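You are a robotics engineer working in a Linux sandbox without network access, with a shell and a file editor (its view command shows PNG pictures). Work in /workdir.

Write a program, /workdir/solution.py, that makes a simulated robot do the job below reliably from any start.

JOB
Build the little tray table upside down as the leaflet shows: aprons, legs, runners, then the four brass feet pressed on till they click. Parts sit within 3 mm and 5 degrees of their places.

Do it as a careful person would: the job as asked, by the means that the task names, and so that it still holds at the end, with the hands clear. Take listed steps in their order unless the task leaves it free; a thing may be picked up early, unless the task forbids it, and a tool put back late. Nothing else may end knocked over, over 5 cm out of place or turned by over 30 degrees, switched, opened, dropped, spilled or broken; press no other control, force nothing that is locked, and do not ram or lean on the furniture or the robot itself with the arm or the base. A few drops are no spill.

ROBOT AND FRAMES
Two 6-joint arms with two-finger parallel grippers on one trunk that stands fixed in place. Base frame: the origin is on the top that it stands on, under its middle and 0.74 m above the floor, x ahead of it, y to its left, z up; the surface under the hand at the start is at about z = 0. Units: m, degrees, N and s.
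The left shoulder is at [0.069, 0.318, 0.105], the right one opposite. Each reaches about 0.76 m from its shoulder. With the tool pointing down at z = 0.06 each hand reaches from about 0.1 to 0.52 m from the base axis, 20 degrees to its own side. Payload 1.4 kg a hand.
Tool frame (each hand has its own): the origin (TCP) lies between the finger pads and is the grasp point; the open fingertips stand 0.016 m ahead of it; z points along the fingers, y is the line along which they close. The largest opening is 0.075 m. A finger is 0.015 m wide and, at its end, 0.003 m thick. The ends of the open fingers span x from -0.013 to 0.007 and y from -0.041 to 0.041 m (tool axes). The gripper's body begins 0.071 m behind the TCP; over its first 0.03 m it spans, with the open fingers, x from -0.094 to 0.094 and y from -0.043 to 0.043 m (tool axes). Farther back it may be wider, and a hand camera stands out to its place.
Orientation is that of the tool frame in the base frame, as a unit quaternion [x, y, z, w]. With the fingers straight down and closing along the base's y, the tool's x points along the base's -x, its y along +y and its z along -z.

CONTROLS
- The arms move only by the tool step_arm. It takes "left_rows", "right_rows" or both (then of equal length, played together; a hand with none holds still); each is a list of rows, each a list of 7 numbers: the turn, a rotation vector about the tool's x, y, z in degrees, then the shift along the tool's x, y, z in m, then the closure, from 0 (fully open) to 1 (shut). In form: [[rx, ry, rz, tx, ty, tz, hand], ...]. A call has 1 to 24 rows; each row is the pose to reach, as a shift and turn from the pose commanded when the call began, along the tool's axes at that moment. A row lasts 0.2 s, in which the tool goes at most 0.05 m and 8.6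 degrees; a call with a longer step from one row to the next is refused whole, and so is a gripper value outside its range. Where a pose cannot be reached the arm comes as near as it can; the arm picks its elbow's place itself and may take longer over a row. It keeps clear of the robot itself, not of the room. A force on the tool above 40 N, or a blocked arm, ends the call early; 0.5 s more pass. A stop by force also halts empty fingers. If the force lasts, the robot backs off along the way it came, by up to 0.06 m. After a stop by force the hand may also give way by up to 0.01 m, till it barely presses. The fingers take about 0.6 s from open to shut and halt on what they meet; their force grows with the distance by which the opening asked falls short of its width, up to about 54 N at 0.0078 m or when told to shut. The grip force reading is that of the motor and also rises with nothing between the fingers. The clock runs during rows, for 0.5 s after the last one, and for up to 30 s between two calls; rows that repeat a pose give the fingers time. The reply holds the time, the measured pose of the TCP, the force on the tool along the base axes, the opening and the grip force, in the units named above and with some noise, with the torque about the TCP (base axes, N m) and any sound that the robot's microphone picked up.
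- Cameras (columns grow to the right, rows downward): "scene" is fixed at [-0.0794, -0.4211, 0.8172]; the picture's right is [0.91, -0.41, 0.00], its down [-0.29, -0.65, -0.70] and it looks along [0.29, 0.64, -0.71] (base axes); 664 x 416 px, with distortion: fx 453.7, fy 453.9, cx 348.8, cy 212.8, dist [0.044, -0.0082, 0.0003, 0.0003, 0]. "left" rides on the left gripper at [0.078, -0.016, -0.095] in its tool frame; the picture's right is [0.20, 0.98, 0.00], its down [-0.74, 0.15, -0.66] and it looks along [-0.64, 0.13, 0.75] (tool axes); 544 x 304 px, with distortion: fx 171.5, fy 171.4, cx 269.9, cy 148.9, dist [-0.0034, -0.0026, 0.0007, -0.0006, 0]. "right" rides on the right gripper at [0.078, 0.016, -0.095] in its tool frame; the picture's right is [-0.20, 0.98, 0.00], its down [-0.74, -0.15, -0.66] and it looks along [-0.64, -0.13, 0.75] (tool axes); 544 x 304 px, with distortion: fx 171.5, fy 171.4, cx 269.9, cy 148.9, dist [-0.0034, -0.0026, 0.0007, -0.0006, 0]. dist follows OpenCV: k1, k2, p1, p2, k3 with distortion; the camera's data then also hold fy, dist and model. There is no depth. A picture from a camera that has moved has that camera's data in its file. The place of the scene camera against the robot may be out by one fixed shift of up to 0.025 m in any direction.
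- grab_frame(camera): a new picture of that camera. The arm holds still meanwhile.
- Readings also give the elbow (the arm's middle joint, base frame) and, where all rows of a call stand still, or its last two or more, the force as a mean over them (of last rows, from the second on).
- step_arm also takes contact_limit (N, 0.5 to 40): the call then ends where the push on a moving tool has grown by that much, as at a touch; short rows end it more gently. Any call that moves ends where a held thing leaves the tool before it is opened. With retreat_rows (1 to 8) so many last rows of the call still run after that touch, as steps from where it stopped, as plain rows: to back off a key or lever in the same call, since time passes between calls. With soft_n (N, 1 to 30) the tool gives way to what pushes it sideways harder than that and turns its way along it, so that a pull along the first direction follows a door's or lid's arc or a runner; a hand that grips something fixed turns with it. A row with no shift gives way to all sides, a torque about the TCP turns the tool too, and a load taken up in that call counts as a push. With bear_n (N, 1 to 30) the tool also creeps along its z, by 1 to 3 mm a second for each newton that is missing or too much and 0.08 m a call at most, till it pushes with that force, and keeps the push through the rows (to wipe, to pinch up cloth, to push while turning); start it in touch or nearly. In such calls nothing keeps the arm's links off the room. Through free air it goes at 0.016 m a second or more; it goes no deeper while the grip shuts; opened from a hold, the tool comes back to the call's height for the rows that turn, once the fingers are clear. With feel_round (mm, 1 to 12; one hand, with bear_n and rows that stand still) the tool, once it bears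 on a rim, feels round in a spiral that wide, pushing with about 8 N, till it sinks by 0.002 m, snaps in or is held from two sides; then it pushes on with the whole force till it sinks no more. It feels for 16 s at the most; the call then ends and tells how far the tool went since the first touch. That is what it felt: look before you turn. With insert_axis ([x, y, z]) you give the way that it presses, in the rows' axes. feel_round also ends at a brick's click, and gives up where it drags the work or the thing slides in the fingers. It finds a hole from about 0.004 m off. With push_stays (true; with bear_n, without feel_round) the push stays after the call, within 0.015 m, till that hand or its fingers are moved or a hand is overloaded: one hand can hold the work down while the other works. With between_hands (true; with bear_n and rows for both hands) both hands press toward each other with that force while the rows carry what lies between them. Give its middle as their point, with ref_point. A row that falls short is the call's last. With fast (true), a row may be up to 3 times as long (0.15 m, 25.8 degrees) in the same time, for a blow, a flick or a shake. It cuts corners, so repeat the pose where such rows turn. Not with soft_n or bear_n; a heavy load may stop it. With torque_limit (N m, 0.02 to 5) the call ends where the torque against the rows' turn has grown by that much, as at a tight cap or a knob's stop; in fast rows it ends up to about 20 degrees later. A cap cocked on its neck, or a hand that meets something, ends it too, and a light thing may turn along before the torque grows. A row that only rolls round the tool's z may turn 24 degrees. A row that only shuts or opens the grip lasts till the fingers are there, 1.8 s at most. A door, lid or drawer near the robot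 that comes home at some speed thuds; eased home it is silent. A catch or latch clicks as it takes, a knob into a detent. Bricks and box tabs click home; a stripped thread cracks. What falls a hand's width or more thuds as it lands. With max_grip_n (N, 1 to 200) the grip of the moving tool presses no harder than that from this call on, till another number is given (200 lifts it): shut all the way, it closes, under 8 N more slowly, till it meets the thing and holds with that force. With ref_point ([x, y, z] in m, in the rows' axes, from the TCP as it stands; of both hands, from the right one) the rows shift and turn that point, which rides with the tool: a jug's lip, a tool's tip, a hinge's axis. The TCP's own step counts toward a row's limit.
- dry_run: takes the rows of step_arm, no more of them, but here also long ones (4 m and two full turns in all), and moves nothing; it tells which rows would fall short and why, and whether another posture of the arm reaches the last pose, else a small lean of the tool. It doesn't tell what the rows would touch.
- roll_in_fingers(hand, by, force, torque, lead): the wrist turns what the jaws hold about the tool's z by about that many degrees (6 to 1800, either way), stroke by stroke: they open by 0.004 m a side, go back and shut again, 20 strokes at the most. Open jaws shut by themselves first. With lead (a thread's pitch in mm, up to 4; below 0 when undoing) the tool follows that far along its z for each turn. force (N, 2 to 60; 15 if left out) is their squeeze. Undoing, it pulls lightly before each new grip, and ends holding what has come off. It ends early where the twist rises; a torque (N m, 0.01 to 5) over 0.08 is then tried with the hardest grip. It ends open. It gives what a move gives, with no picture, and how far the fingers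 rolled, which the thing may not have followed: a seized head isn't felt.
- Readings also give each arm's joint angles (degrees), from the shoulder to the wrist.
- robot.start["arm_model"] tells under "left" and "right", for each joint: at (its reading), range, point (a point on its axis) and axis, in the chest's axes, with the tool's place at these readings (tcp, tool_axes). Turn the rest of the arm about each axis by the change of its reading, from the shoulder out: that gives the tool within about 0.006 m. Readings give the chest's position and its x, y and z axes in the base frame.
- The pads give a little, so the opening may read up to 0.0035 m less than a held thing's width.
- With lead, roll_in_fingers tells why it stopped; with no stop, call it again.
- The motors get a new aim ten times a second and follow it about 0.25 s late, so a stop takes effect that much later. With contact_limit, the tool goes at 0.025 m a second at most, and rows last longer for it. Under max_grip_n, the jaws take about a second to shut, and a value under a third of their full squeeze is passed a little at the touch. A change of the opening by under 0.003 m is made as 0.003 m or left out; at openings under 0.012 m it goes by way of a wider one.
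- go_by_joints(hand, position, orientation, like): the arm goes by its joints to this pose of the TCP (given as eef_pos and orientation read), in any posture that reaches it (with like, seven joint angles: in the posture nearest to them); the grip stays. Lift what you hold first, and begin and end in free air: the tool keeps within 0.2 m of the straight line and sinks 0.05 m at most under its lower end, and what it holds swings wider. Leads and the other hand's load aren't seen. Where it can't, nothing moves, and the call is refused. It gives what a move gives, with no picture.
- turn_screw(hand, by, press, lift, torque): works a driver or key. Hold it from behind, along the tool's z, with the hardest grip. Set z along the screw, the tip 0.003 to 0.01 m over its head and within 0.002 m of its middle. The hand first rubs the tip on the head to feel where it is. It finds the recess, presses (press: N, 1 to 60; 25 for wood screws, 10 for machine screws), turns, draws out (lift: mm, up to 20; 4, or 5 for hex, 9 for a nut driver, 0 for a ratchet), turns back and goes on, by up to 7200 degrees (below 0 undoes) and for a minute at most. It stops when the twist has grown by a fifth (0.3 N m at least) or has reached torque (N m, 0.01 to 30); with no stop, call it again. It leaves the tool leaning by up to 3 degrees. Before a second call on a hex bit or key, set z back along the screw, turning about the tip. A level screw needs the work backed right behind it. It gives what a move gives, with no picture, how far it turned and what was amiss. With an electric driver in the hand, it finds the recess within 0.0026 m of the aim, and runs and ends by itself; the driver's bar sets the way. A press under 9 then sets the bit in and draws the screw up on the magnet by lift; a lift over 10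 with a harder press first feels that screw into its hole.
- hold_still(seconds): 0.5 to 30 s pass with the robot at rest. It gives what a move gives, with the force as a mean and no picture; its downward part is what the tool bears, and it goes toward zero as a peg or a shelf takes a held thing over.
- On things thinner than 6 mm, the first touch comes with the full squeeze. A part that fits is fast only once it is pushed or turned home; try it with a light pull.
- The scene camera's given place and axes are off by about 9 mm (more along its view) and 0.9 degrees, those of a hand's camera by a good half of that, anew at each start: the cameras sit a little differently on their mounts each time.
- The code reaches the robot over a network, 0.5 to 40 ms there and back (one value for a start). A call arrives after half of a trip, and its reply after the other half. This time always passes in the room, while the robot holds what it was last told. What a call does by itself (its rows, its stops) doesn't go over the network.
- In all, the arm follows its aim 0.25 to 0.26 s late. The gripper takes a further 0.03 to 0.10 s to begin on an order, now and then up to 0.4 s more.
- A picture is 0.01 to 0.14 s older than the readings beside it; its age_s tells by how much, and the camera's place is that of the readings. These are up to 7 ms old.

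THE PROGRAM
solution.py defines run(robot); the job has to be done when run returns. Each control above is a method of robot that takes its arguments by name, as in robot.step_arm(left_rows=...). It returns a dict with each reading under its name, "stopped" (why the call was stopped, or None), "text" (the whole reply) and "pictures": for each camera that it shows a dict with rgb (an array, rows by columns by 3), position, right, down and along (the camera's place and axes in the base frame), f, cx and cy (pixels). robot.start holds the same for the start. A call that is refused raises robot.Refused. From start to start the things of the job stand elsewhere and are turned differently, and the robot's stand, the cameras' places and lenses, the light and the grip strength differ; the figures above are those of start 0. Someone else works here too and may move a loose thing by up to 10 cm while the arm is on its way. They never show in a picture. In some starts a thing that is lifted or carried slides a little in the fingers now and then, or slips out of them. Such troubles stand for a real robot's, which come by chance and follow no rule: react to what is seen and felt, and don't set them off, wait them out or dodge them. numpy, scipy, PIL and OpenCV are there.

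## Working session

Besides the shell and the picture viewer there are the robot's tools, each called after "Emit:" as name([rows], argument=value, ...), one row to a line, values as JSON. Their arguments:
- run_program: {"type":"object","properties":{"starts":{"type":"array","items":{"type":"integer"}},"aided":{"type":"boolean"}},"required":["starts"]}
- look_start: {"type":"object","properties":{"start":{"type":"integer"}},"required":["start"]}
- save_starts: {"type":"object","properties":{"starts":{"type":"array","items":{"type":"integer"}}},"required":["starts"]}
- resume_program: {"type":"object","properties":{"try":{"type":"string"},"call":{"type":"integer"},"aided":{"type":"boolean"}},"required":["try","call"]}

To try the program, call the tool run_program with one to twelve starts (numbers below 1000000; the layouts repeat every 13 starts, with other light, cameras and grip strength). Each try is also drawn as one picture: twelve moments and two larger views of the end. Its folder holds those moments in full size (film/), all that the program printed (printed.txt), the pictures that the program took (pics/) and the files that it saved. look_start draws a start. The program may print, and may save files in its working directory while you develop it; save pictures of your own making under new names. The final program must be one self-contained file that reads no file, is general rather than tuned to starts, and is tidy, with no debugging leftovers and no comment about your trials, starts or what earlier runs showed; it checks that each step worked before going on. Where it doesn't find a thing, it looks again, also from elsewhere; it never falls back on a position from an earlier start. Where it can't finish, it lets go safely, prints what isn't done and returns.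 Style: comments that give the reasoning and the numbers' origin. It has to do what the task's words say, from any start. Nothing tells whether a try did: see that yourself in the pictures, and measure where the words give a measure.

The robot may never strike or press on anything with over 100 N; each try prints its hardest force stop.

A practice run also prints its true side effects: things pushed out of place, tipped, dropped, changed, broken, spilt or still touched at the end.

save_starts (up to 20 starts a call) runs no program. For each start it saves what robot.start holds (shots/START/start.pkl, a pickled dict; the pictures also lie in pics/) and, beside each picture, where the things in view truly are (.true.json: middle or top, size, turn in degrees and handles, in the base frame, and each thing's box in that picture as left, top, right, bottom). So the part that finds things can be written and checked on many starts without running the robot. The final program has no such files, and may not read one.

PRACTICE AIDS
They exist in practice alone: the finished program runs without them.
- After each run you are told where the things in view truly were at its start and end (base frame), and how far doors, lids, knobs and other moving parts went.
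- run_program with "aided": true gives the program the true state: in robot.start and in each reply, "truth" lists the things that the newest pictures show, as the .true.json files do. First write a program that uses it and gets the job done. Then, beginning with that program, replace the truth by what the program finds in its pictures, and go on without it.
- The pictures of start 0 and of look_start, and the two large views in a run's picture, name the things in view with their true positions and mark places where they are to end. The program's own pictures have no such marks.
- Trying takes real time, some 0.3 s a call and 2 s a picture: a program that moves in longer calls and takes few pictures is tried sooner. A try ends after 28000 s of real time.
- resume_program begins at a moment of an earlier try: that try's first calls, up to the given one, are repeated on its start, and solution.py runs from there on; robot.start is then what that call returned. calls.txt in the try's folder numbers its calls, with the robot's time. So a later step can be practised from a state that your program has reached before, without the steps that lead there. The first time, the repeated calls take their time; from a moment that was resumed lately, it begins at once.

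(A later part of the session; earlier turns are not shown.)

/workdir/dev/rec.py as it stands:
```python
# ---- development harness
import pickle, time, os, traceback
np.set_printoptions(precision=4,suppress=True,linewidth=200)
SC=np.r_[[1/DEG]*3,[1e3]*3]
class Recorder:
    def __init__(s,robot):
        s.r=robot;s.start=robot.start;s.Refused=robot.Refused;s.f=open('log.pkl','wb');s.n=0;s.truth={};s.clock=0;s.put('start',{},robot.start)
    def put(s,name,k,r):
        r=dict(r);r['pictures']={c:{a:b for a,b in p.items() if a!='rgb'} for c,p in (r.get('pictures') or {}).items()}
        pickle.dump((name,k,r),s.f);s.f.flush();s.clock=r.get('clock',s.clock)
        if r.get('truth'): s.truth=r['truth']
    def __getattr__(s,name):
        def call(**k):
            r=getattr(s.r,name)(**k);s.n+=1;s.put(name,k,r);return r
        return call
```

```bash
cd /workdir && ls -R src dev | head -60 && cat dev/build.sh && cat src/a_geometry.py src/b_shapes.py
```

```text
dev:
base.py
build.sh
c1.py
c2.py
c3.py
c4.py
cal.pkl
crop.py
e1.py
e2.py
e3.py
e4.py
f1.py
f2.py
fake.py
kin0.py
legfits.pkl
lib.py
m1.py
m2.py
m3.py
m4.py
m5.py
m6.py
m7.py
meas.pkl
mont.py
n1.py
n2.py
n3.py
n4.py
n5.py
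n6.py
n7.py
rec.py
t.py
t1.py
t2.py
t3.py
t4.py
v1.py
x1.py

src:
a_geometry.py
b_shapes.py
c_vision.py
d_filter.py
e_motion.py
#!/bin/bash
cd /workdir; (echo "import os; os.environ['OMP_NUM_THREADS']=os.environ['OPENBLAS_NUM_THREADS']='1'"; cat src/*.py dev/rec.py "$@") > solution.py
"""Build the little tray table upside down: aprons, legs, runners, feet.

The joint readings are off by up to 2 cm while the parts fit to 0.6 mm, so everything is measured
with the hand cameras.  Outline models of the parts are fitted to the pictures, and one Kalman
filter keeps the poses of the parts together with the errors of both arms.  A part is picked by
sight, measured in the fingers, lined up over its place by sight and eased in with a small wiggle.

Units: m, rad.  Poses are 4 x 4 matrices; small changes of a pose are twists (turn, shift).
"""
import itertools

import cv2
import numpy as np
from scipy.spatial.transform import Rotation

DEG, MM = np.pi / 180, 1e-3
X, Y, Z = 0, 1, 2
UP = np.array([0.0, 0.0, 1.0])


# ------------------------------------------------------------------------------------ geometry

def turn(axis, angle):
    """The pose(s) turned by angle about a coordinate axis."""
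    angle = np.asarray(angle, float)
    T = np.zeros(angle.shape + (4, 4)) + np.eye(4)
    i, j = (axis + 1) % 3, (axis + 2) % 3
    T[..., i, i] = T[..., j, j] = np.cos(angle)
    T[..., j, i] = np.sin(angle)
    T[..., i, j] = -np.sin(angle)
    return T


def shift(x=0.0, y=0.0, z=0.0):
    """The pose(s) shifted along the coordinate axes."""
    T = np.zeros(np.broadcast(x, y, z).shape + (4, 4)) + np.eye(4)
    T[..., 0, 3], T[..., 1, 3], T[..., 2, 3] = x, y, z
    return T


def inv(T):
    U = T.copy()
    U[..., :3, :3] = np.swapaxes(T[..., :3, :3], -1, -2)
    U[..., :3, 3:] = -U[..., :3, :3] @ T[..., :3, 3:]
    return U


def carry(T, points):
    """Points (n x 3) of a frame, as seen from outside when the frame has the pose(s) T."""
    return points @ np.swapaxes(T[..., :3, :3], -1, -2) + T[..., None, :3, 3]


def delta(twist_):
    T = shift(*twist_[3:])
    T[:3, :3] = cv2.Rodrigues(np.array(twist_[:3], float))[0]
    return T


def twist(T):
    return np.r_[cv2.Rodrigues(np.array(T[:3, :3]))[0].ravel(), T[:3, 3]]


def adjoint(T):
    """Takes a twist in the frame T to the same twist in the outer frame."""
    A = np.zeros((6, 6))
    A[:3, :3] = A[3:, 3:] = T[:3, :3]
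    A[3:, :3] = np.cross(T[:3, 3], T[:3, :3].T).T
    return A


def spread(degrees, millimetres):
    """The covariance of a twist with these standard deviations (one or three of each)."""
    return np.diag(np.r_[np.multiply(degrees, [DEG] * 3), np.multiply(millimetres, [MM] * 3)] ** 2)


def norm(v):
    return np.linalg.norm(v, axis=-1)


def unit(v):
    return v / (norm(v)[..., None] + 1e-12)


def grid(*axes):
    """All combinations of the given values, one to a row."""
    return np.stack(np.meshgrid(*axes, indexing="ij"), -1).reshape(-1, len(axes)).astype(float)


class Boxes:
    """Boxes in space, each a pose and its three half sizes."""

    def __init__(self, boxes):
        self.into = inv(np.array([pose for pose, _ in boxes]).reshape(-1, 4, 4))
        self.half = np.array([half for _, half in boxes]).reshape(-1, 1, 3)

    def distance(self, points):
        """From each point to the nearest box; below zero inside one."""
        d = np.abs(carry(self.into, points.reshape(-1, 3))) - self.half
        d = norm(np.maximum(d, 0)) + np.minimum(d.max(-1), 0)
        return d.min(0, initial=1.0).reshape(points.shape[:-1])

    def hide(self, eye, points, grow):
        """Which points have a box, grown on all sides, between them and the eye."""
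        start = carry(self.into, eye[None])
        way = carry(self.into, points) - start + 1e-12
        a, b = (-self.half - grow - start) / way, (self.half + grow - start) / way
        enter, leave = np.minimum(a, b).max(-1), np.maximum(a, b).min(-1)
        return ((enter < leave) & (enter < 1) & (leave > 0)).any(0)


# ---------------------------------------------------------------------------------- kinematics
# The six joints are counted alike for both arms: swing, shoulder, elbow, wrist pitch, wrist roll
# and spin.  Link lengths and ranges are those of robot.start["arm_model"].

SIDES = {"left": 1, "right": -1}
UPPER_ARM, FOREARM, WRIST = 0.264, (0.245, 0.06), 0.074
FINGERS_DOWN = turn(Y, np.pi)
FLANGE_TO_TOOL = FINGERS_DOWN @ shift(0.044, 0, 0.1663)
LINKS = [np.eye(4), shift(0.02), shift(z=UPPER_ARM) @ turn(Y, -np.pi / 2),
         shift(FOREARM[0], 0, FOREARM[1]) @ turn(Y, -np.pi / 2), shift(z=-WRIST), np.eye(4)]
JOINT_AXES = [Z, Y, Y, Y, X, Z]
# The ranges, cut down to where the arm is neither stretched nor folded nor pointing backward.
LOWEST = np.array([-115, -55, 28, -86, -70, -116]) * DEG
HIGHEST = np.array([115, 85, 165, 86, 70, 116]) * DEG


def arm_base(side):
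    return shift(0.06, 0.3 * SIDES[side], 0.105)


def chain(base, q):
    """The frames of the six joints and of the tool for joint angles q (... x 6)."""
    frames, T = [], base
    for k in range(6):
        T = T @ LINKS[k] @ turn(JOINT_AXES[k], q[..., k])
        frames.append(T)
    return frames + [T @ FLANGE_TO_TOOL]


def solve(base, tool):
    """The joint angles for tool pose(s), elbow up.  Out of reach they are out of range."""
    flange = inv(base) @ tool @ inv(FLANGE_TO_TOOL)
    x, y, z = np.moveaxis(flange[..., :3, 3], -1, 0)
    swing = np.arctan2(y, x)
    R = turn(Z, -swing) @ flange
    pitch = np.arctan2(R[..., 0, 2], R[..., 2, 2])
    roll = np.arcsin(np.clip(-R[..., 1, 2], -1, 1))
    spin = np.arctan2(R[..., 1, 0], R[..., 1, 1])
    out, up = np.hypot(x, y) - 0.02 + WRIST * np.sin(pitch), z + WRIST * np.cos(pitch)
    d, a, b = np.hypot(out, up), UPPER_ARM, np.hypot(*FOREARM)
    shoulder = np.arctan2(out, up) - np.arccos(np.clip((d * d + a * a - b * b) / (2 * a * d), -1, 1))
    elbow = np.arccos(np.clip((d * d - a * a - b * b) / (2 * a * b), -1, 1)) + np.arctan2(FOREARM[1], FOREARM[0])
    return np.stack([swing, shoulder, elbow, pitch + np.pi - shoulder - elbow, roll, spin], -1)


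def joint_twists(frames):
    """The twist (in the base frame, 6 x 6, a column each) that one radian of each joint gives."""
    axes = np.array([T[:3, axis] for T, axis in zip(frames, JOINT_AXES)])
    points = np.array([T[:3, 3] for T in frames[:6]])
    return np.vstack([axes.T, np.cross(points, axes).T])


def weight_torques(frames):
    """What the arm's weight does to each joint (N m); the masses are rough, only the form counts."""
    twists, torques = joint_twists(frames), np.zeros(6)
    for link, kg, point in ((1, 1.3, (0, 0, 0.13)), (2, 1.4, (0.16, 0, 0.04)), (5, 1.0, (0, 0, -0.046))):
        x, y, _ = carry(frames[link], np.array([point]))[0]
        torques[:link + 1] -= 9.81 * kg * (twists[0] * y - twists[1] * x + twists[5])[:link + 1]
    return torques


# -------------------------------------------------------------------------------------- shapes
# All sizes were measured from close pictures of the parts.  A part's origin is the middle of its
# underside, x runs along it (for a leg, along its slot) and z is up as it will sit in the table.

# How log(red, green, blue) changes on stepping over an edge, out of the thing.
OFF_DARK_WOOD = (-0.5, 0.9, 0.0)
OFF_YELLOW = (0.0, -1.0, 1.0)
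OFF_SHADE = (0.6, 0.4, 0.0)
ANY_CHANGE = (0.0, 0.0, 0.0)


class Shape:
    """A thing's edges as sample points (for fitting) and its bulk as boxes (for hiding and hitting)."""

    def __init__(self, name, colour, step=3 * MM):
        self.name, self.colour, self.step = name, np.array(colour), step
        self.boxes = []
        self.sharp = np.zeros((0, 5, 3))     # point, direction, the two faces' normals, colour rule
        self.smooth = np.zeros((0, 2))       # radius and height on a round shaft along z

    def box(self, half_x, half_y, low, high):
        self.boxes.append((shift(z=(low + high) / 2), (half_x, half_y, (high - low) / 2)))

    def edge(self, a, b, face, other_face, colour=None):
        """A straight edge between two faces.  With a colour rule of its own it is a hollow's rim."""
        a, b = np.array(a, float), np.array(b, float)
        count = max(1, int(norm(b - a) / self.step))
        rule = ANY_CHANGE if colour is None else colour
        rows = [[a + (b - a) * (k + 0.5) / count, unit(b - a), face, other_face, rule] for k in range(count)]
        self.sharp = np.concatenate([self.sharp, rows])

    def loop(self, corners, height, face, hollow=False):
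        """The level edges round a polygon that is listed counterclockwise."""
        corners = [np.array([x, y, height]) for x, y in corners]
        for a, b in zip(corners, corners[1:] + corners[:1]):
            wall = np.cross(unit(b - a), UP)
            self.edge(a, b, face * UP, wall, OFF_SHADE if hollow else None)

    def ring(self, radius, height, face, x=0.0, count=16, hollow=False):
        # The sides of a polygon drawn round the circle touch it at their middles.
        angles = np.arange(count) * 2 * np.pi / count
        radius /= np.cos(np.pi / count)
        self.loop(list(zip(x + radius * np.cos(angles), radius * np.sin(angles))), height, face, hollow)

    def posts(self, half_x, half_y, low, high):
        for sx, sy in grid((1, -1), (1, -1)):
            self.edge((sx * half_x, sy * half_y, low), (sx * half_x, sy * half_y, high), (sx, 0, 0), (0, sy, 0))

    def edges(self, eye):
        """Points, directions, outward normals and colour rules of the edges that face the eye."""
        point, along, face, other, rule = np.moveaxis(self.sharp, 1, 0)
        sight = unit(eye - point)
        a, b = (sight * face).sum(1), (sight * other).sum(1)
        rim = rule.any(1)
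        front, back = np.maximum(a, b), np.minimum(a, b)
        # A face seen almost edge-on is too thin to have two edges of its own.
        seen = np.where(rim, a > 0.15, (front > 0.15) & ((back < 0) | (back > 0.08)))
        outward = np.where(rim[:, None], other, face + other)
        rule = np.where((~rim & (back < 0))[:, None], self.colour, rule)
        found = [np.stack([point, along, outward, rule], 1)[seen]]
        radius, height = self.smooth.T
        off_axis = np.hypot(eye[X], eye[Y])
        if len(radius) and off_axis > 3 * radius.max():
            for side in (1, -1):
                angle = np.arctan2(eye[Y], eye[X]) + side * np.arccos(radius / off_axis)
                out = np.c_[np.cos(angle), np.sin(angle), 0 * angle]
                found.append(np.stack([out * radius[:, None] + UP * height[:, None],
                                       0 * out + UP, out, 0 * out + self.colour], 1))
        return np.concatenate(found)


def rectangle(half_x, half_y, x=0.0, y=0.0):
    return [(x + half_x, y - half_y), (x + half_x, y + half_y), (x - half_x, y + half_y), (x - half_x, y - half_y)]


TOP_HEIGHT, GROOVE_DEPTH = 0.018, 0.008
APRON_HEIGHT, LEG_SHOULDER, LEG_HEIGHT, RUNNER_HEIGHT, FOOT_HEIGHT = 0.032, 0.095, 0.117, 0.012, 0.013
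LEG_X, LEG_Y, SHORT_APRON_X = 0.082, 0.066, 0.108       # the places in the top's frame


def top_shape():
    shape = Shape("top", OFF_DARK_WOOD)
    shape.box(0.13, 0.095, 0, TOP_HEIGHT)
    half = [(0.13, -0.08), (0.13, 0.08), (0.115, 0.095), (-0.115, 0.095)]
    outline = half + [(-x, -y) for x, y in half]
    shape.loop(outline, TOP_HEIGHT, 1)
    groove, pocket = 0.0046, 0.0117
    near, far = LEG_X - pocket, LEG_X + pocket
    half = [(near, -groove), (near, -pocket), (far, -pocket), (far, -groove), (0.1006, -groove)]
    half += [(x, -y) for x, y in half[::-1]]
    for side in (1, -1):
        shape.loop([(s * x, s * y + side * LEG_Y) for s in (1, -1) for x, y in half], TOP_HEIGHT, 1, hollow=True)
        shape.loop(rectangle(groove, 0.0586, x=side * SHORT_APRON_X), TOP_HEIGHT, 1, hollow=True)
    return shape


def apron_shape(name, half_length, flat_from):
    """Of the scalloped edge only the flat ends are modelled."""
    shape, half = Shape(name, OFF_YELLOW, 2.5 * MM), 0.004
    shape.box(half_length, half, 0, APRON_HEIGHT)
    shape.loop(rectangle(half_length, half), 0, -1)
    shape.posts(half_length, half, 0, APRON_HEIGHT)
    for end in (1, -1):
        x = end * half_length
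        shape.edge((x, -half, APRON_HEIGHT), (x, half, APRON_HEIGHT), UP, (end, 0, 0))
        for side in (1, -1):
            y = side * half
            shape.edge((end * flat_from, y, APRON_HEIGHT), (x, y, APRON_HEIGHT), UP, (0, side, 0))
    return shape


def leg_shape():
    shape, half, slot, block = Shape("leg", OFF_DARK_WOOD, 2.5 * MM), 0.011, 0.0046, 0.043
    shape.box(half, half, 0, block)
    shape.box(0.009, 0.009, block, LEG_SHOULDER)
    shape.box(0.005, 0.005, LEG_SHOULDER, LEG_HEIGHT)
    shape.posts(half, half, 0, block)
    shape.loop(rectangle(half, half), block, 1)
    for side in (1, -1):
        shape.edge((-half, side * half, 0), (half, side * half, 0), -UP, (0, side, 0))
        for end in (1, -1):
            x, y = end * half, side * slot
            shape.edge((x, y, 0), (x, side * half, 0), -UP, (end, 0, 0))
            shape.edge((x, y, 0), (x, y, 0.032), (end, 0, 0), (0, -side, 0))
    shape.ring(0.009, LEG_SHOULDER, 1)
    shape.ring(0.0042, LEG_HEIGHT - 0.0006, 1, count=10)        # the middle of the peg's chamfer
    shape.smooth = np.array([(0.009, z * MM) for z in (50, 53, 56, 59, 69, 72, 75, 78, 88, 91, 93)]
                            + [(0.0048, z * MM) for z in range(99, 115, 2)])
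    return shape


def runner_shape():
    shape = Shape("runner", OFF_YELLOW)
    shape.box(0.088, 0.012, 0, RUNNER_HEIGHT)
    shape.posts(0.088, 0.012, 0, RUNNER_HEIGHT)
    for height, face in ((0, -1), (RUNNER_HEIGHT, 1)):
        shape.loop(rectangle(0.088, 0.012), height, face)
        for end in (1, -1):
            shape.ring(0.0058, height, face, x=end * LEG_Y, count=20, hollow=True)
    return shape


def foot_shape():
    shape = Shape("foot", OFF_YELLOW)
    shape.box(0.009, 0.009, 0, FOOT_HEIGHT)
    shape.ring(0.009, 0, -1, count=24)
    shape.ring(0.0086, FOOT_HEIGHT - 0.0004, 1, count=24)       # the middle of the rounded edge
    shape.smooth = np.array([(0.009, z * MM) for z in (1.5, 3.5, 5.5, 7.5, 9.5)])
    return shape


def fingers_shape(width):
    """The outline of the open fingers as the hand's own camera sees it, in the tool frame."""
    shape = Shape("fingers", OFF_SHADE)
    outer = [(5.8, 3.05, 14.8), (5.9, 7.7, -11.6), (5.8, 21.3, -43.9)]
    inner = [(2.0, 0.1, 16.1), (-5.6, 0.2, 16.0), (-18.4, 0.1, 1.5), (-55.9, 2.7, -39.5)]
    for side, (line, out) in itertools.product((1, -1), ((outer, 1), (inner, -1))):
        line = (np.array(line) * MM + (0, width / 2, 0)) * (1, side, 1)
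        for a, b in zip(line, line[1:]):
            shape.edge(a, b, (1, 0, 0), (0, side * out, 0), OFF_SHADE)
    return shape


def gripper_hulls(width):
    """Convex pieces that together cover the gripper in its camera's picture."""
    tip = [(6, 0, 16), (6, 3, 16), (-6, 0, 16), (-6, 3, 16)]
    knee = [(6, 0, -12), (6, 8, -12), (-31, 0, -12)]
    root = [(6, 0, -48), (6, 24, -48), (6, 24, -69), (6, 0, -69), (-83, 2, -69)]
    hulls = [grid((-0.09, 0.007), (-0.05, 0.05), (-0.0605, -0.11))]
    for side, piece in itertools.product((1, -1), (tip + knee, knee + root)):
        hulls.append((np.array(piece) * MM + (0, width / 2, 0)) * (1, side, 1))
    return hulls


TOP, LEG, RUNNER, FOOT = top_shape(), leg_shape(), runner_shape(), foot_shape()
LONG_APRON, SHORT_APRON = apron_shape("long apron", 0.1, 0.066), apron_shape("short apron", 0.058, 0.043)
```

```bash
cd /workdir && cat src/c_vision.py src/d_filter.py
```

```text
# ------------------------------------------------------------------------------ fitting outlines

EDGE_STEP = 0.08        # a step in log colour that is as likely an edge as grain
EDGE_ERROR = 0.6        # px; well above the scatter of single points, since neighbours err alike


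class View:
    """A hand camera's picture, with the joint angles and the opening at which it was taken."""

    def __init__(self, picture, arm, width):
        self.arm, self.width = arm, width
        self.lens = (picture["f"], picture["fy"], picture["cx"], picture["cy"], *picture["dist"][:4])
        self.q = solve(arm_base(arm.side), camera_pose(picture) @ inv(arm.nominal_mount))
        self.rgb = cv2.GaussianBlur(np.asarray(picture["rgb"], np.float32), (0, 0), 0.6)
        self.open = np.zeros(self.rgb.shape[:2], np.uint8)
        self.open[2:-2, 2:-2] = 1

    def mask_gripper(self):
        covered = np.zeros_like(self.open)
        for hull in gripper_hulls(self.width):
            pixels = self.project(carry(inv(self.arm.mount()), hull))
            cv2.fillConvexPoly(covered, cv2.convexHull(np.rint(pixels).astype(np.int32)), 1)
        self.open[cv2.dilate(covered, np.ones((5, 5))) > 0] = 0

    def project(self, points):
        f, fy, cx, cy, k1, k2, p1, p2 = self.lens
        depth = np.maximum(points[..., 2], 1e-3)
        x, y = points[..., 0] / depth, points[..., 1] / depth
        r = np.minimum(x * x + y * y, 4)
        radial = 1 + k1 * r + k2 * r * r
        return np.stack([f * (x * radial + 2 * p1 * x * y + p2 * (r + 2 * x * x)) + cx,
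                         fy * (y * radial + p1 * (r + 2 * y * y) + 2 * p2 * x * y) + cy], -1)

    def shows(self, pixels):
        rows, columns = self.open.shape
        return self.open[np.clip(pixels[..., 1] + 0.5, 0, rows - 1).astype(int),
                         np.clip(pixels[..., 0] + 0.5, 0, columns - 1).astype(int)] > 0

    def colours(self, pixels):
        return cv2.remap(self.rgb, pixels.astype(np.float32), None, cv2.INTER_LINEAR,
                         borderMode=cv2.BORDER_REPLICATE)


def camera_pose(picture):
    u, _, v = np.linalg.svd(np.array([picture["right"], picture["down"], picture["along"]]).T)
    T = shift(*picture["position"])
    T[:3, :3] = u @ v
    return T


class Outline:
    """A shape's edge points as they fall in a view when it has the pose T in the camera's frame."""

    def __init__(self, view, shape, T, hiders):
        point, along, outward, rule = np.moveaxis(shape.edges(inv(T)[:3, 3]), 1, 0)
        seen = carry(T, point)
        pixel = view.project(seen)
        keep = (seen[:, 2] > 0.02) & view.shows(pixel) & ~hiders.hide(np.zeros(3), seen, 1.2 * MM)
        point, along, outward, seen = point[keep], along[keep], outward[keep], seen[keep]
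        self.view, self.pixel, self.rule = view, pixel[keep], rule[keep]
        rate = np.stack([view.project(seen + T[:3, k] * 1e-5) - self.pixel for k in range(3)], -1) * 1e5
        normal = unit(np.einsum("nij,nj->ni", rate, along))[:, ::-1] * (1, -1)
        slope = np.einsum("ni,nij->nj", normal, rate)
        sign = np.where((slope * outward).sum(1) < 0, -1, 1)[:, None]
        self.normal = normal * sign
        self.jacobian = np.c_[np.cross(point, slope), slope] * sign     # px outward for a twist

    def __len__(self):
        return len(self.pixel)

    def scan(self, reach):
        """Across each point: offsets in half pixels, colours there, edge strength, and what is in sight."""
        offsets = np.arange(-reach - 1, reach + 1.01, 0.5)
        pixels = self.pixel[:, None] + self.normal[:, None] * offsets[:, None]
        aside = self.normal[:, None, ::-1] * (1, -1)
        colour = sum(self.view.colours(pixels + k * aside) for k in (-1, 0, 1)) / 3
        log = np.log(colour + 8)
        step = log[:, 4:] - log[:, :-4]
        # An edge that isn't of the expected colour still counts a little: glare hides colours.
        ruled = self.rule.any(1)[:, None]
        strength = np.maximum(np.einsum("nsk,nk->ns", step, self.rule), norm(step) * np.where(ruled, 0.1, 0.3))
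        return offsets[2:-2], colour, strength, self.view.shows(pixels[:, 2:-2])

    def nearest_edges(self, reach):
        """The offset to the best edge within reach of each point, to a fraction of a pixel, and its weight."""
        offsets, colour, strength, _ = self.scan(reach + 1)
        # Blur is symmetric in light, not in grey levels; the power 1.5 leaves the least bias.
        light = colour ** 1.5
        slope = norm(light[:, 3:-1] - light[:, 1:-3])
        strength = strength * peaks(slope)
        best = np.clip((strength * np.exp(-(offsets / reach) ** 2)).argmax(1), 1, len(offsets) - 2)
        rows = np.arange(len(self))
        before, at, after = (slope[rows, best + k] for k in (-1, 0, 1))
        between = np.clip((before - after) / (2 * (before - 2 * at + after) - 1e-9), -0.6, 0.6)
        return offsets[best] + 0.5 * between, belief(strength[rows, best])


def peaks(values):
    found = np.zeros(values.shape, bool)
    found[:, 1:-1] = (values[:, 1:-1] >= values[:, 2:]) & (values[:, 1:-1] > values[:, :-2])
    return found


def belief(strength):
    return strength ** 2 / (strength ** 2 + EDGE_STEP ** 2)


def search(outline, expected, cov, rng):
    """The twist that lays most of the outline on edges, by hill climbing from many draws of the prior."""
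    J, information = outline.jacobian, np.linalg.inv(cov)
    reach = int(np.clip(3 * np.sqrt(np.median(((J @ cov) * J).sum(1))) + 3, 4, 45))
    offsets, _, strength, in_sight = outline.scan(reach)
    strength = strength * peaks(strength) * in_sight
    best = np.argsort(-strength, 1)[:, :8]
    weight, place = belief(np.take_along_axis(strength, best, 1)), offsets[best]
    draws = expected + rng.standard_normal((160, 6)) @ np.linalg.cholesky(cov).T
    draws[0] = 0
    products, rows = (J[:, :, None] * J[:, None]).reshape(-1, 36), np.arange(len(J))
    for blur in [b for b in (4, 2, 1) if b <= reach / 2]:
        pull = weight[:, None] * np.exp(-0.5 * ((offsets[:, None] - place[:, None]) / blur) ** 2)
        goal, pull = np.take_along_axis(place, pull.argmax(2), 1), pull.max(2)
        pull[:, [0, -1]] = 0
        for step in range(5):
            at = np.clip(np.rint((draws @ J.T + reach) * 2), 0, 4 * reach).astype(int)
            w = pull[rows, at] * 0.3 / blur ** 2
            if step < 4:
                pulled = (w * goal[rows, at]) @ J + information @ expected
                draws = np.linalg.solve((w @ products).reshape(-1, 6, 6) + information, pulled[..., None])[..., 0]
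        off = draws - expected
        score = 0.3 * (pull[rows, at] + 0.3 * ~in_sight[rows, at]).sum(1) - 0.5 * ((off @ information) * off).sum(1)
        draws = draws[np.argsort(-score)[:len(draws) // 2]]
    return draws[0]


class Fit:
    """A shape fitted to a view, starting from the pose expected in the camera's frame and its covariance."""

    FEWEST_POINTS = 12

    def __init__(self, view, shape, expected, cov, hiders):
        self.pose, self.points, self.quality = expected, 0, 0.0
        cov = cov + spread(0.01, 0.01)
        rng, information = np.random.default_rng(0), np.linalg.inv(cov)
        for reach in (None, None, None, 2, 2, 1.5):
            outline = Outline(view, shape, self.pose, hiders)
            if len(outline) < self.FEWEST_POINTS:
                self.points, self.quality = 0, 0.0
                return
            J, back = outline.jacobian, twist(inv(self.pose) @ expected)
            if reach is None:
                if np.median(((J @ cov) * J).sum(1)) > 0.5 ** 2:
                    self.pose = self.pose @ delta(search(outline, back, cov, rng))
                continue
            offset, weight = outline.nearest_edges(reach)
            x = np.zeros(6)
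            for tolerance in (0.6 * reach, 0.4 * reach, 0.5, 0.4):
                w = weight / (1 + ((offset - J @ x) / tolerance) ** 2) ** 2 / EDGE_ERROR ** 2
                self.information = (J.T * w) @ J
                x = np.linalg.solve(self.information + information, (J.T * w) @ offset + information @ back)
            self.pose = self.pose @ delta(x)
        self.outline, self.support = outline, weight * (np.abs(offset - J @ x) < 0.8)
        self.points, self.quality = len(outline), self.support.mean()
        self.change = twist(inv(expected) @ self.pose)
        self.surprise = np.sqrt(self.change @ information @ self.change)


# ---------------------------------------------------------------------------------- the filter

class Filter:
    """One Kalman filter over everything.  Each owner keeps its own mean and a block of the covariance."""

    def __init__(self):
        self.cov, self.owners = np.zeros((0, 0)), []

    def join(self, owner, cov):
        start, count = len(self.cov), len(cov)
        self.cov = np.pad(self.cov, (0, count))
        owner.block = slice(start, start + count)
        self.cov[owner.block, owner.block] = cov
        self.owners.append(owner)

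    def leave(self, owner):
        start, count = owner.block.start, owner.block.stop - owner.block.start
        self.cov = np.delete(np.delete(self.cov, owner.block, 0), owner.block, 1)
        self.owners.remove(owner)
        for other in self.owners:
            if other.block.start > start:
                other.block = slice(other.block.start - count, other.block.stop - count)

    def reset(self, owner, cov):
        self.cov[owner.block] = 0
        self.cov[:, owner.block] = 0
        self.cov[owner.block, owner.block] = cov

    def loosen(self, owner, cov):
        self.cov[owner.block, owner.block] += cov

    def rows(self, *blocks):
        """A Jacobian over the whole state from (owner, its columns) pairs."""
        J = np.zeros((6, len(self.cov)))
        for owner, columns in blocks:
            J[:, owner.block] += columns
        return J

    def update(self, J, expected_cov, change, information):
        """Take in a fit that moved by change from a prior of expected_cov and added this information."""
        gain = self.cov @ J.T
        step = gain @ np.linalg.solve(expected_cov, change)
        self.cov -= gain @ np.linalg.solve(np.eye(6) + information @ expected_cov, information) @ gain.T
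        self.cov = (self.cov + self.cov.T) / 2
        for owner in self.owners:
            owner.correct(step[owner.block])


class Thing:
    """Something with a pose: on the bench (no parent), set in the top, or in a hand."""

    def __init__(self, shape, pose, parent=None):
        self.shape, self.local, self.parent = shape, pose, parent

    def correct(self, step):
        self.local = self.local @ delta(step)

    @property
    def pose(self):
        return self.local if self.parent is None else self.parent.pose @ self.local

    def boxes(self, frame=np.eye(4)):
        pose = frame @ self.pose
        return [(pose @ centre, half) for centre, half in self.shape.boxes]


class ArmModel:
    """Where an arm truly is, given its readings.

    Its errors are: offsets of the joints, the stand of its base, the camera's seat on the gripper,
    bending under its weight, and play in the gears, which changes with every move.  The sizes are
    those of the robot's data sheet; bending and play were measured against the table top.
    """

    OFFSET, STAND, SEAT, BEND, PLAY = (slice(6 * k, 6 * k + 6) for k in range(5))
    PLAY_COV = spread((0.1, 0.05, 0.06), (0, 0, 0))[:3, :3]
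    PLAY_SIZE = np.array([0.11, 0.05, 0.06, 0.08, 0.08, 0.12]) * DEG

    def __init__(self, side, nominal_mount):
        self.side, self.nominal_mount = side, nominal_mount
        self.errors = np.zeros(30)
        self.errors[self.BEND] = np.array([0, 0.05, 0.05, 0.45, 0.45, 0]) * DEG     # for each N m
        self.q = self.seen_at = np.zeros(6)

    def prior(self):
        return np.diag(np.r_[np.full(6, 1.8 * DEG) ** 2, np.diag(spread(0.7, 4)), np.diag(spread(0.4, 4.5)),
                             (np.array([0, 0.1, 0.1, 0.3, 0.3, 0]) * DEG) ** 2, self.PLAY_SIZE ** 2])

    def correct(self, step):
        self.errors = self.errors + step

    def base(self):
        return arm_base(self.side) @ delta(self.errors[self.STAND])

    def mount(self):
        return delta(self.errors[self.SEAT]) @ self.nominal_mount

    def misreading(self, q):
        """True joint angles less the read ones."""
        torques = weight_torques(chain(arm_base(self.side), q))
        return self.errors[self.OFFSET] + self.errors[self.BEND] * torques + self.errors[self.PLAY]

    def tool(self, q):
        return chain(self.base(), q + self.misreading(q))[-1]

    @property
    def pose(self):
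        return self.tool(self.q)

    def joints_for(self, tool):
        """The readings at which the tool truly has this pose."""
        true = solve(self.base(), tool)
        return true - self.misreading(true - self.errors[self.OFFSET])

    def camera(self, q):
        """The camera's pose and the twists (base frame) that the arm's errors give it."""
        frames = chain(self.base(), q + self.misreading(q))
        joints = joint_twists(frames)
        columns = np.hstack([joints, adjoint(self.base()), adjoint(frames[-1]),
                             joints * weight_torques(frames), joints])
        return frames[-1] @ self.mount(), columns


class Scene:
    """The arms and the things, and how a picture corrects them."""

    # No picture is trusted beyond this: lenses and models have errors of their own.
    FLOOR = spread(0.03, 0.05)

    def __init__(self, arms):
        self.filter, self.arms, self.things = Filter(), arms, []
        for arm in arms:
            self.filter.join(arm, arm.prior())

    def add(self, shape, pose, cov, parent=None):
        thing = Thing(shape, pose, parent)
        self.filter.join(thing, cov)
        self.things.append(thing)
        return thing

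    def remove(self, thing):
        self.filter.leave(thing)
        self.things.remove(thing)

    def attach(self, thing, parent, local, cov):
        thing.parent, thing.local = parent, local
        self.filter.reset(thing, cov)

    def begin(self, view):
        """Before a new view: the play is partly forgotten, the more so the farther the arm has moved."""
        arm, cov = view.arm, self.filter.cov
        kept = 0.8 * np.exp(-np.abs(view.q - arm.seen_at).max() / (10 * DEG))
        play = np.arange(arm.block.start, arm.block.stop)[arm.PLAY]
        cov[play] *= kept
        cov[:, play] *= kept
        cov[play, play] += (1 - kept ** 2) * arm.PLAY_SIZE ** 2
        arm.errors[arm.PLAY] *= kept
        arm.seen_at = view.q

    def expect(self, view, thing):
        """The thing's pose in the camera's frame and its Jacobian over the filter's state."""
        arm = view.arm
        blocks = [(thing, np.eye(6))] if thing in self.things else []
        if thing.parent is arm:
            columns = np.zeros((6, len(arm.errors)))
            columns[:, arm.SEAT] = -adjoint(inv(thing.local))
            return inv(arm.mount()) @ thing.local, self.filter.rows(*blocks, (arm, columns))
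        camera, columns = arm.camera(view.q)
        if isinstance(thing.parent, Thing):
            blocks.append((thing.parent, adjoint(inv(thing.local))))
        return inv(camera) @ thing.pose, self.filter.rows(*blocks, (arm, -adjoint(inv(thing.pose)) @ columns))

    def hiders(self, view, thing):
        into = inv(view.arm.camera(view.q)[0])
        return Boxes([box for other in self.things if other is not thing for box in other.boxes(into)])

    def fit(self, view, thing, extra=0.0):
        """Fit without believing it yet; extra is the covariance of a move that the thing may have made."""
        expected, J = self.expect(view, thing)
        cov = J @ self.filter.cov @ J.T + self.FLOOR + extra
        fit = Fit(view, thing.shape, expected, cov, self.hiders(view, thing))
        fit.thing, fit.rows, fit.cov, fit.extra = thing, J, cov, extra
        return fit

    def believe(self, fit):
        if np.any(fit.extra):
            self.filter.loosen(fit.thing, fit.extra)
        self.filter.update(fit.rows, fit.cov, fit.change, fit.information)

    def observe(self, view, thing, extra=0.0, quality=0.45, fewest=20):
        """Fit the thing and believe the fit if it is good."""
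        fit = self.fit(view, thing, extra)
        fit.good = fit.points >= fewest and fit.quality >= quality and fit.surprise < 5
        if fit.good:
            self.believe(fit)
        return fit
```

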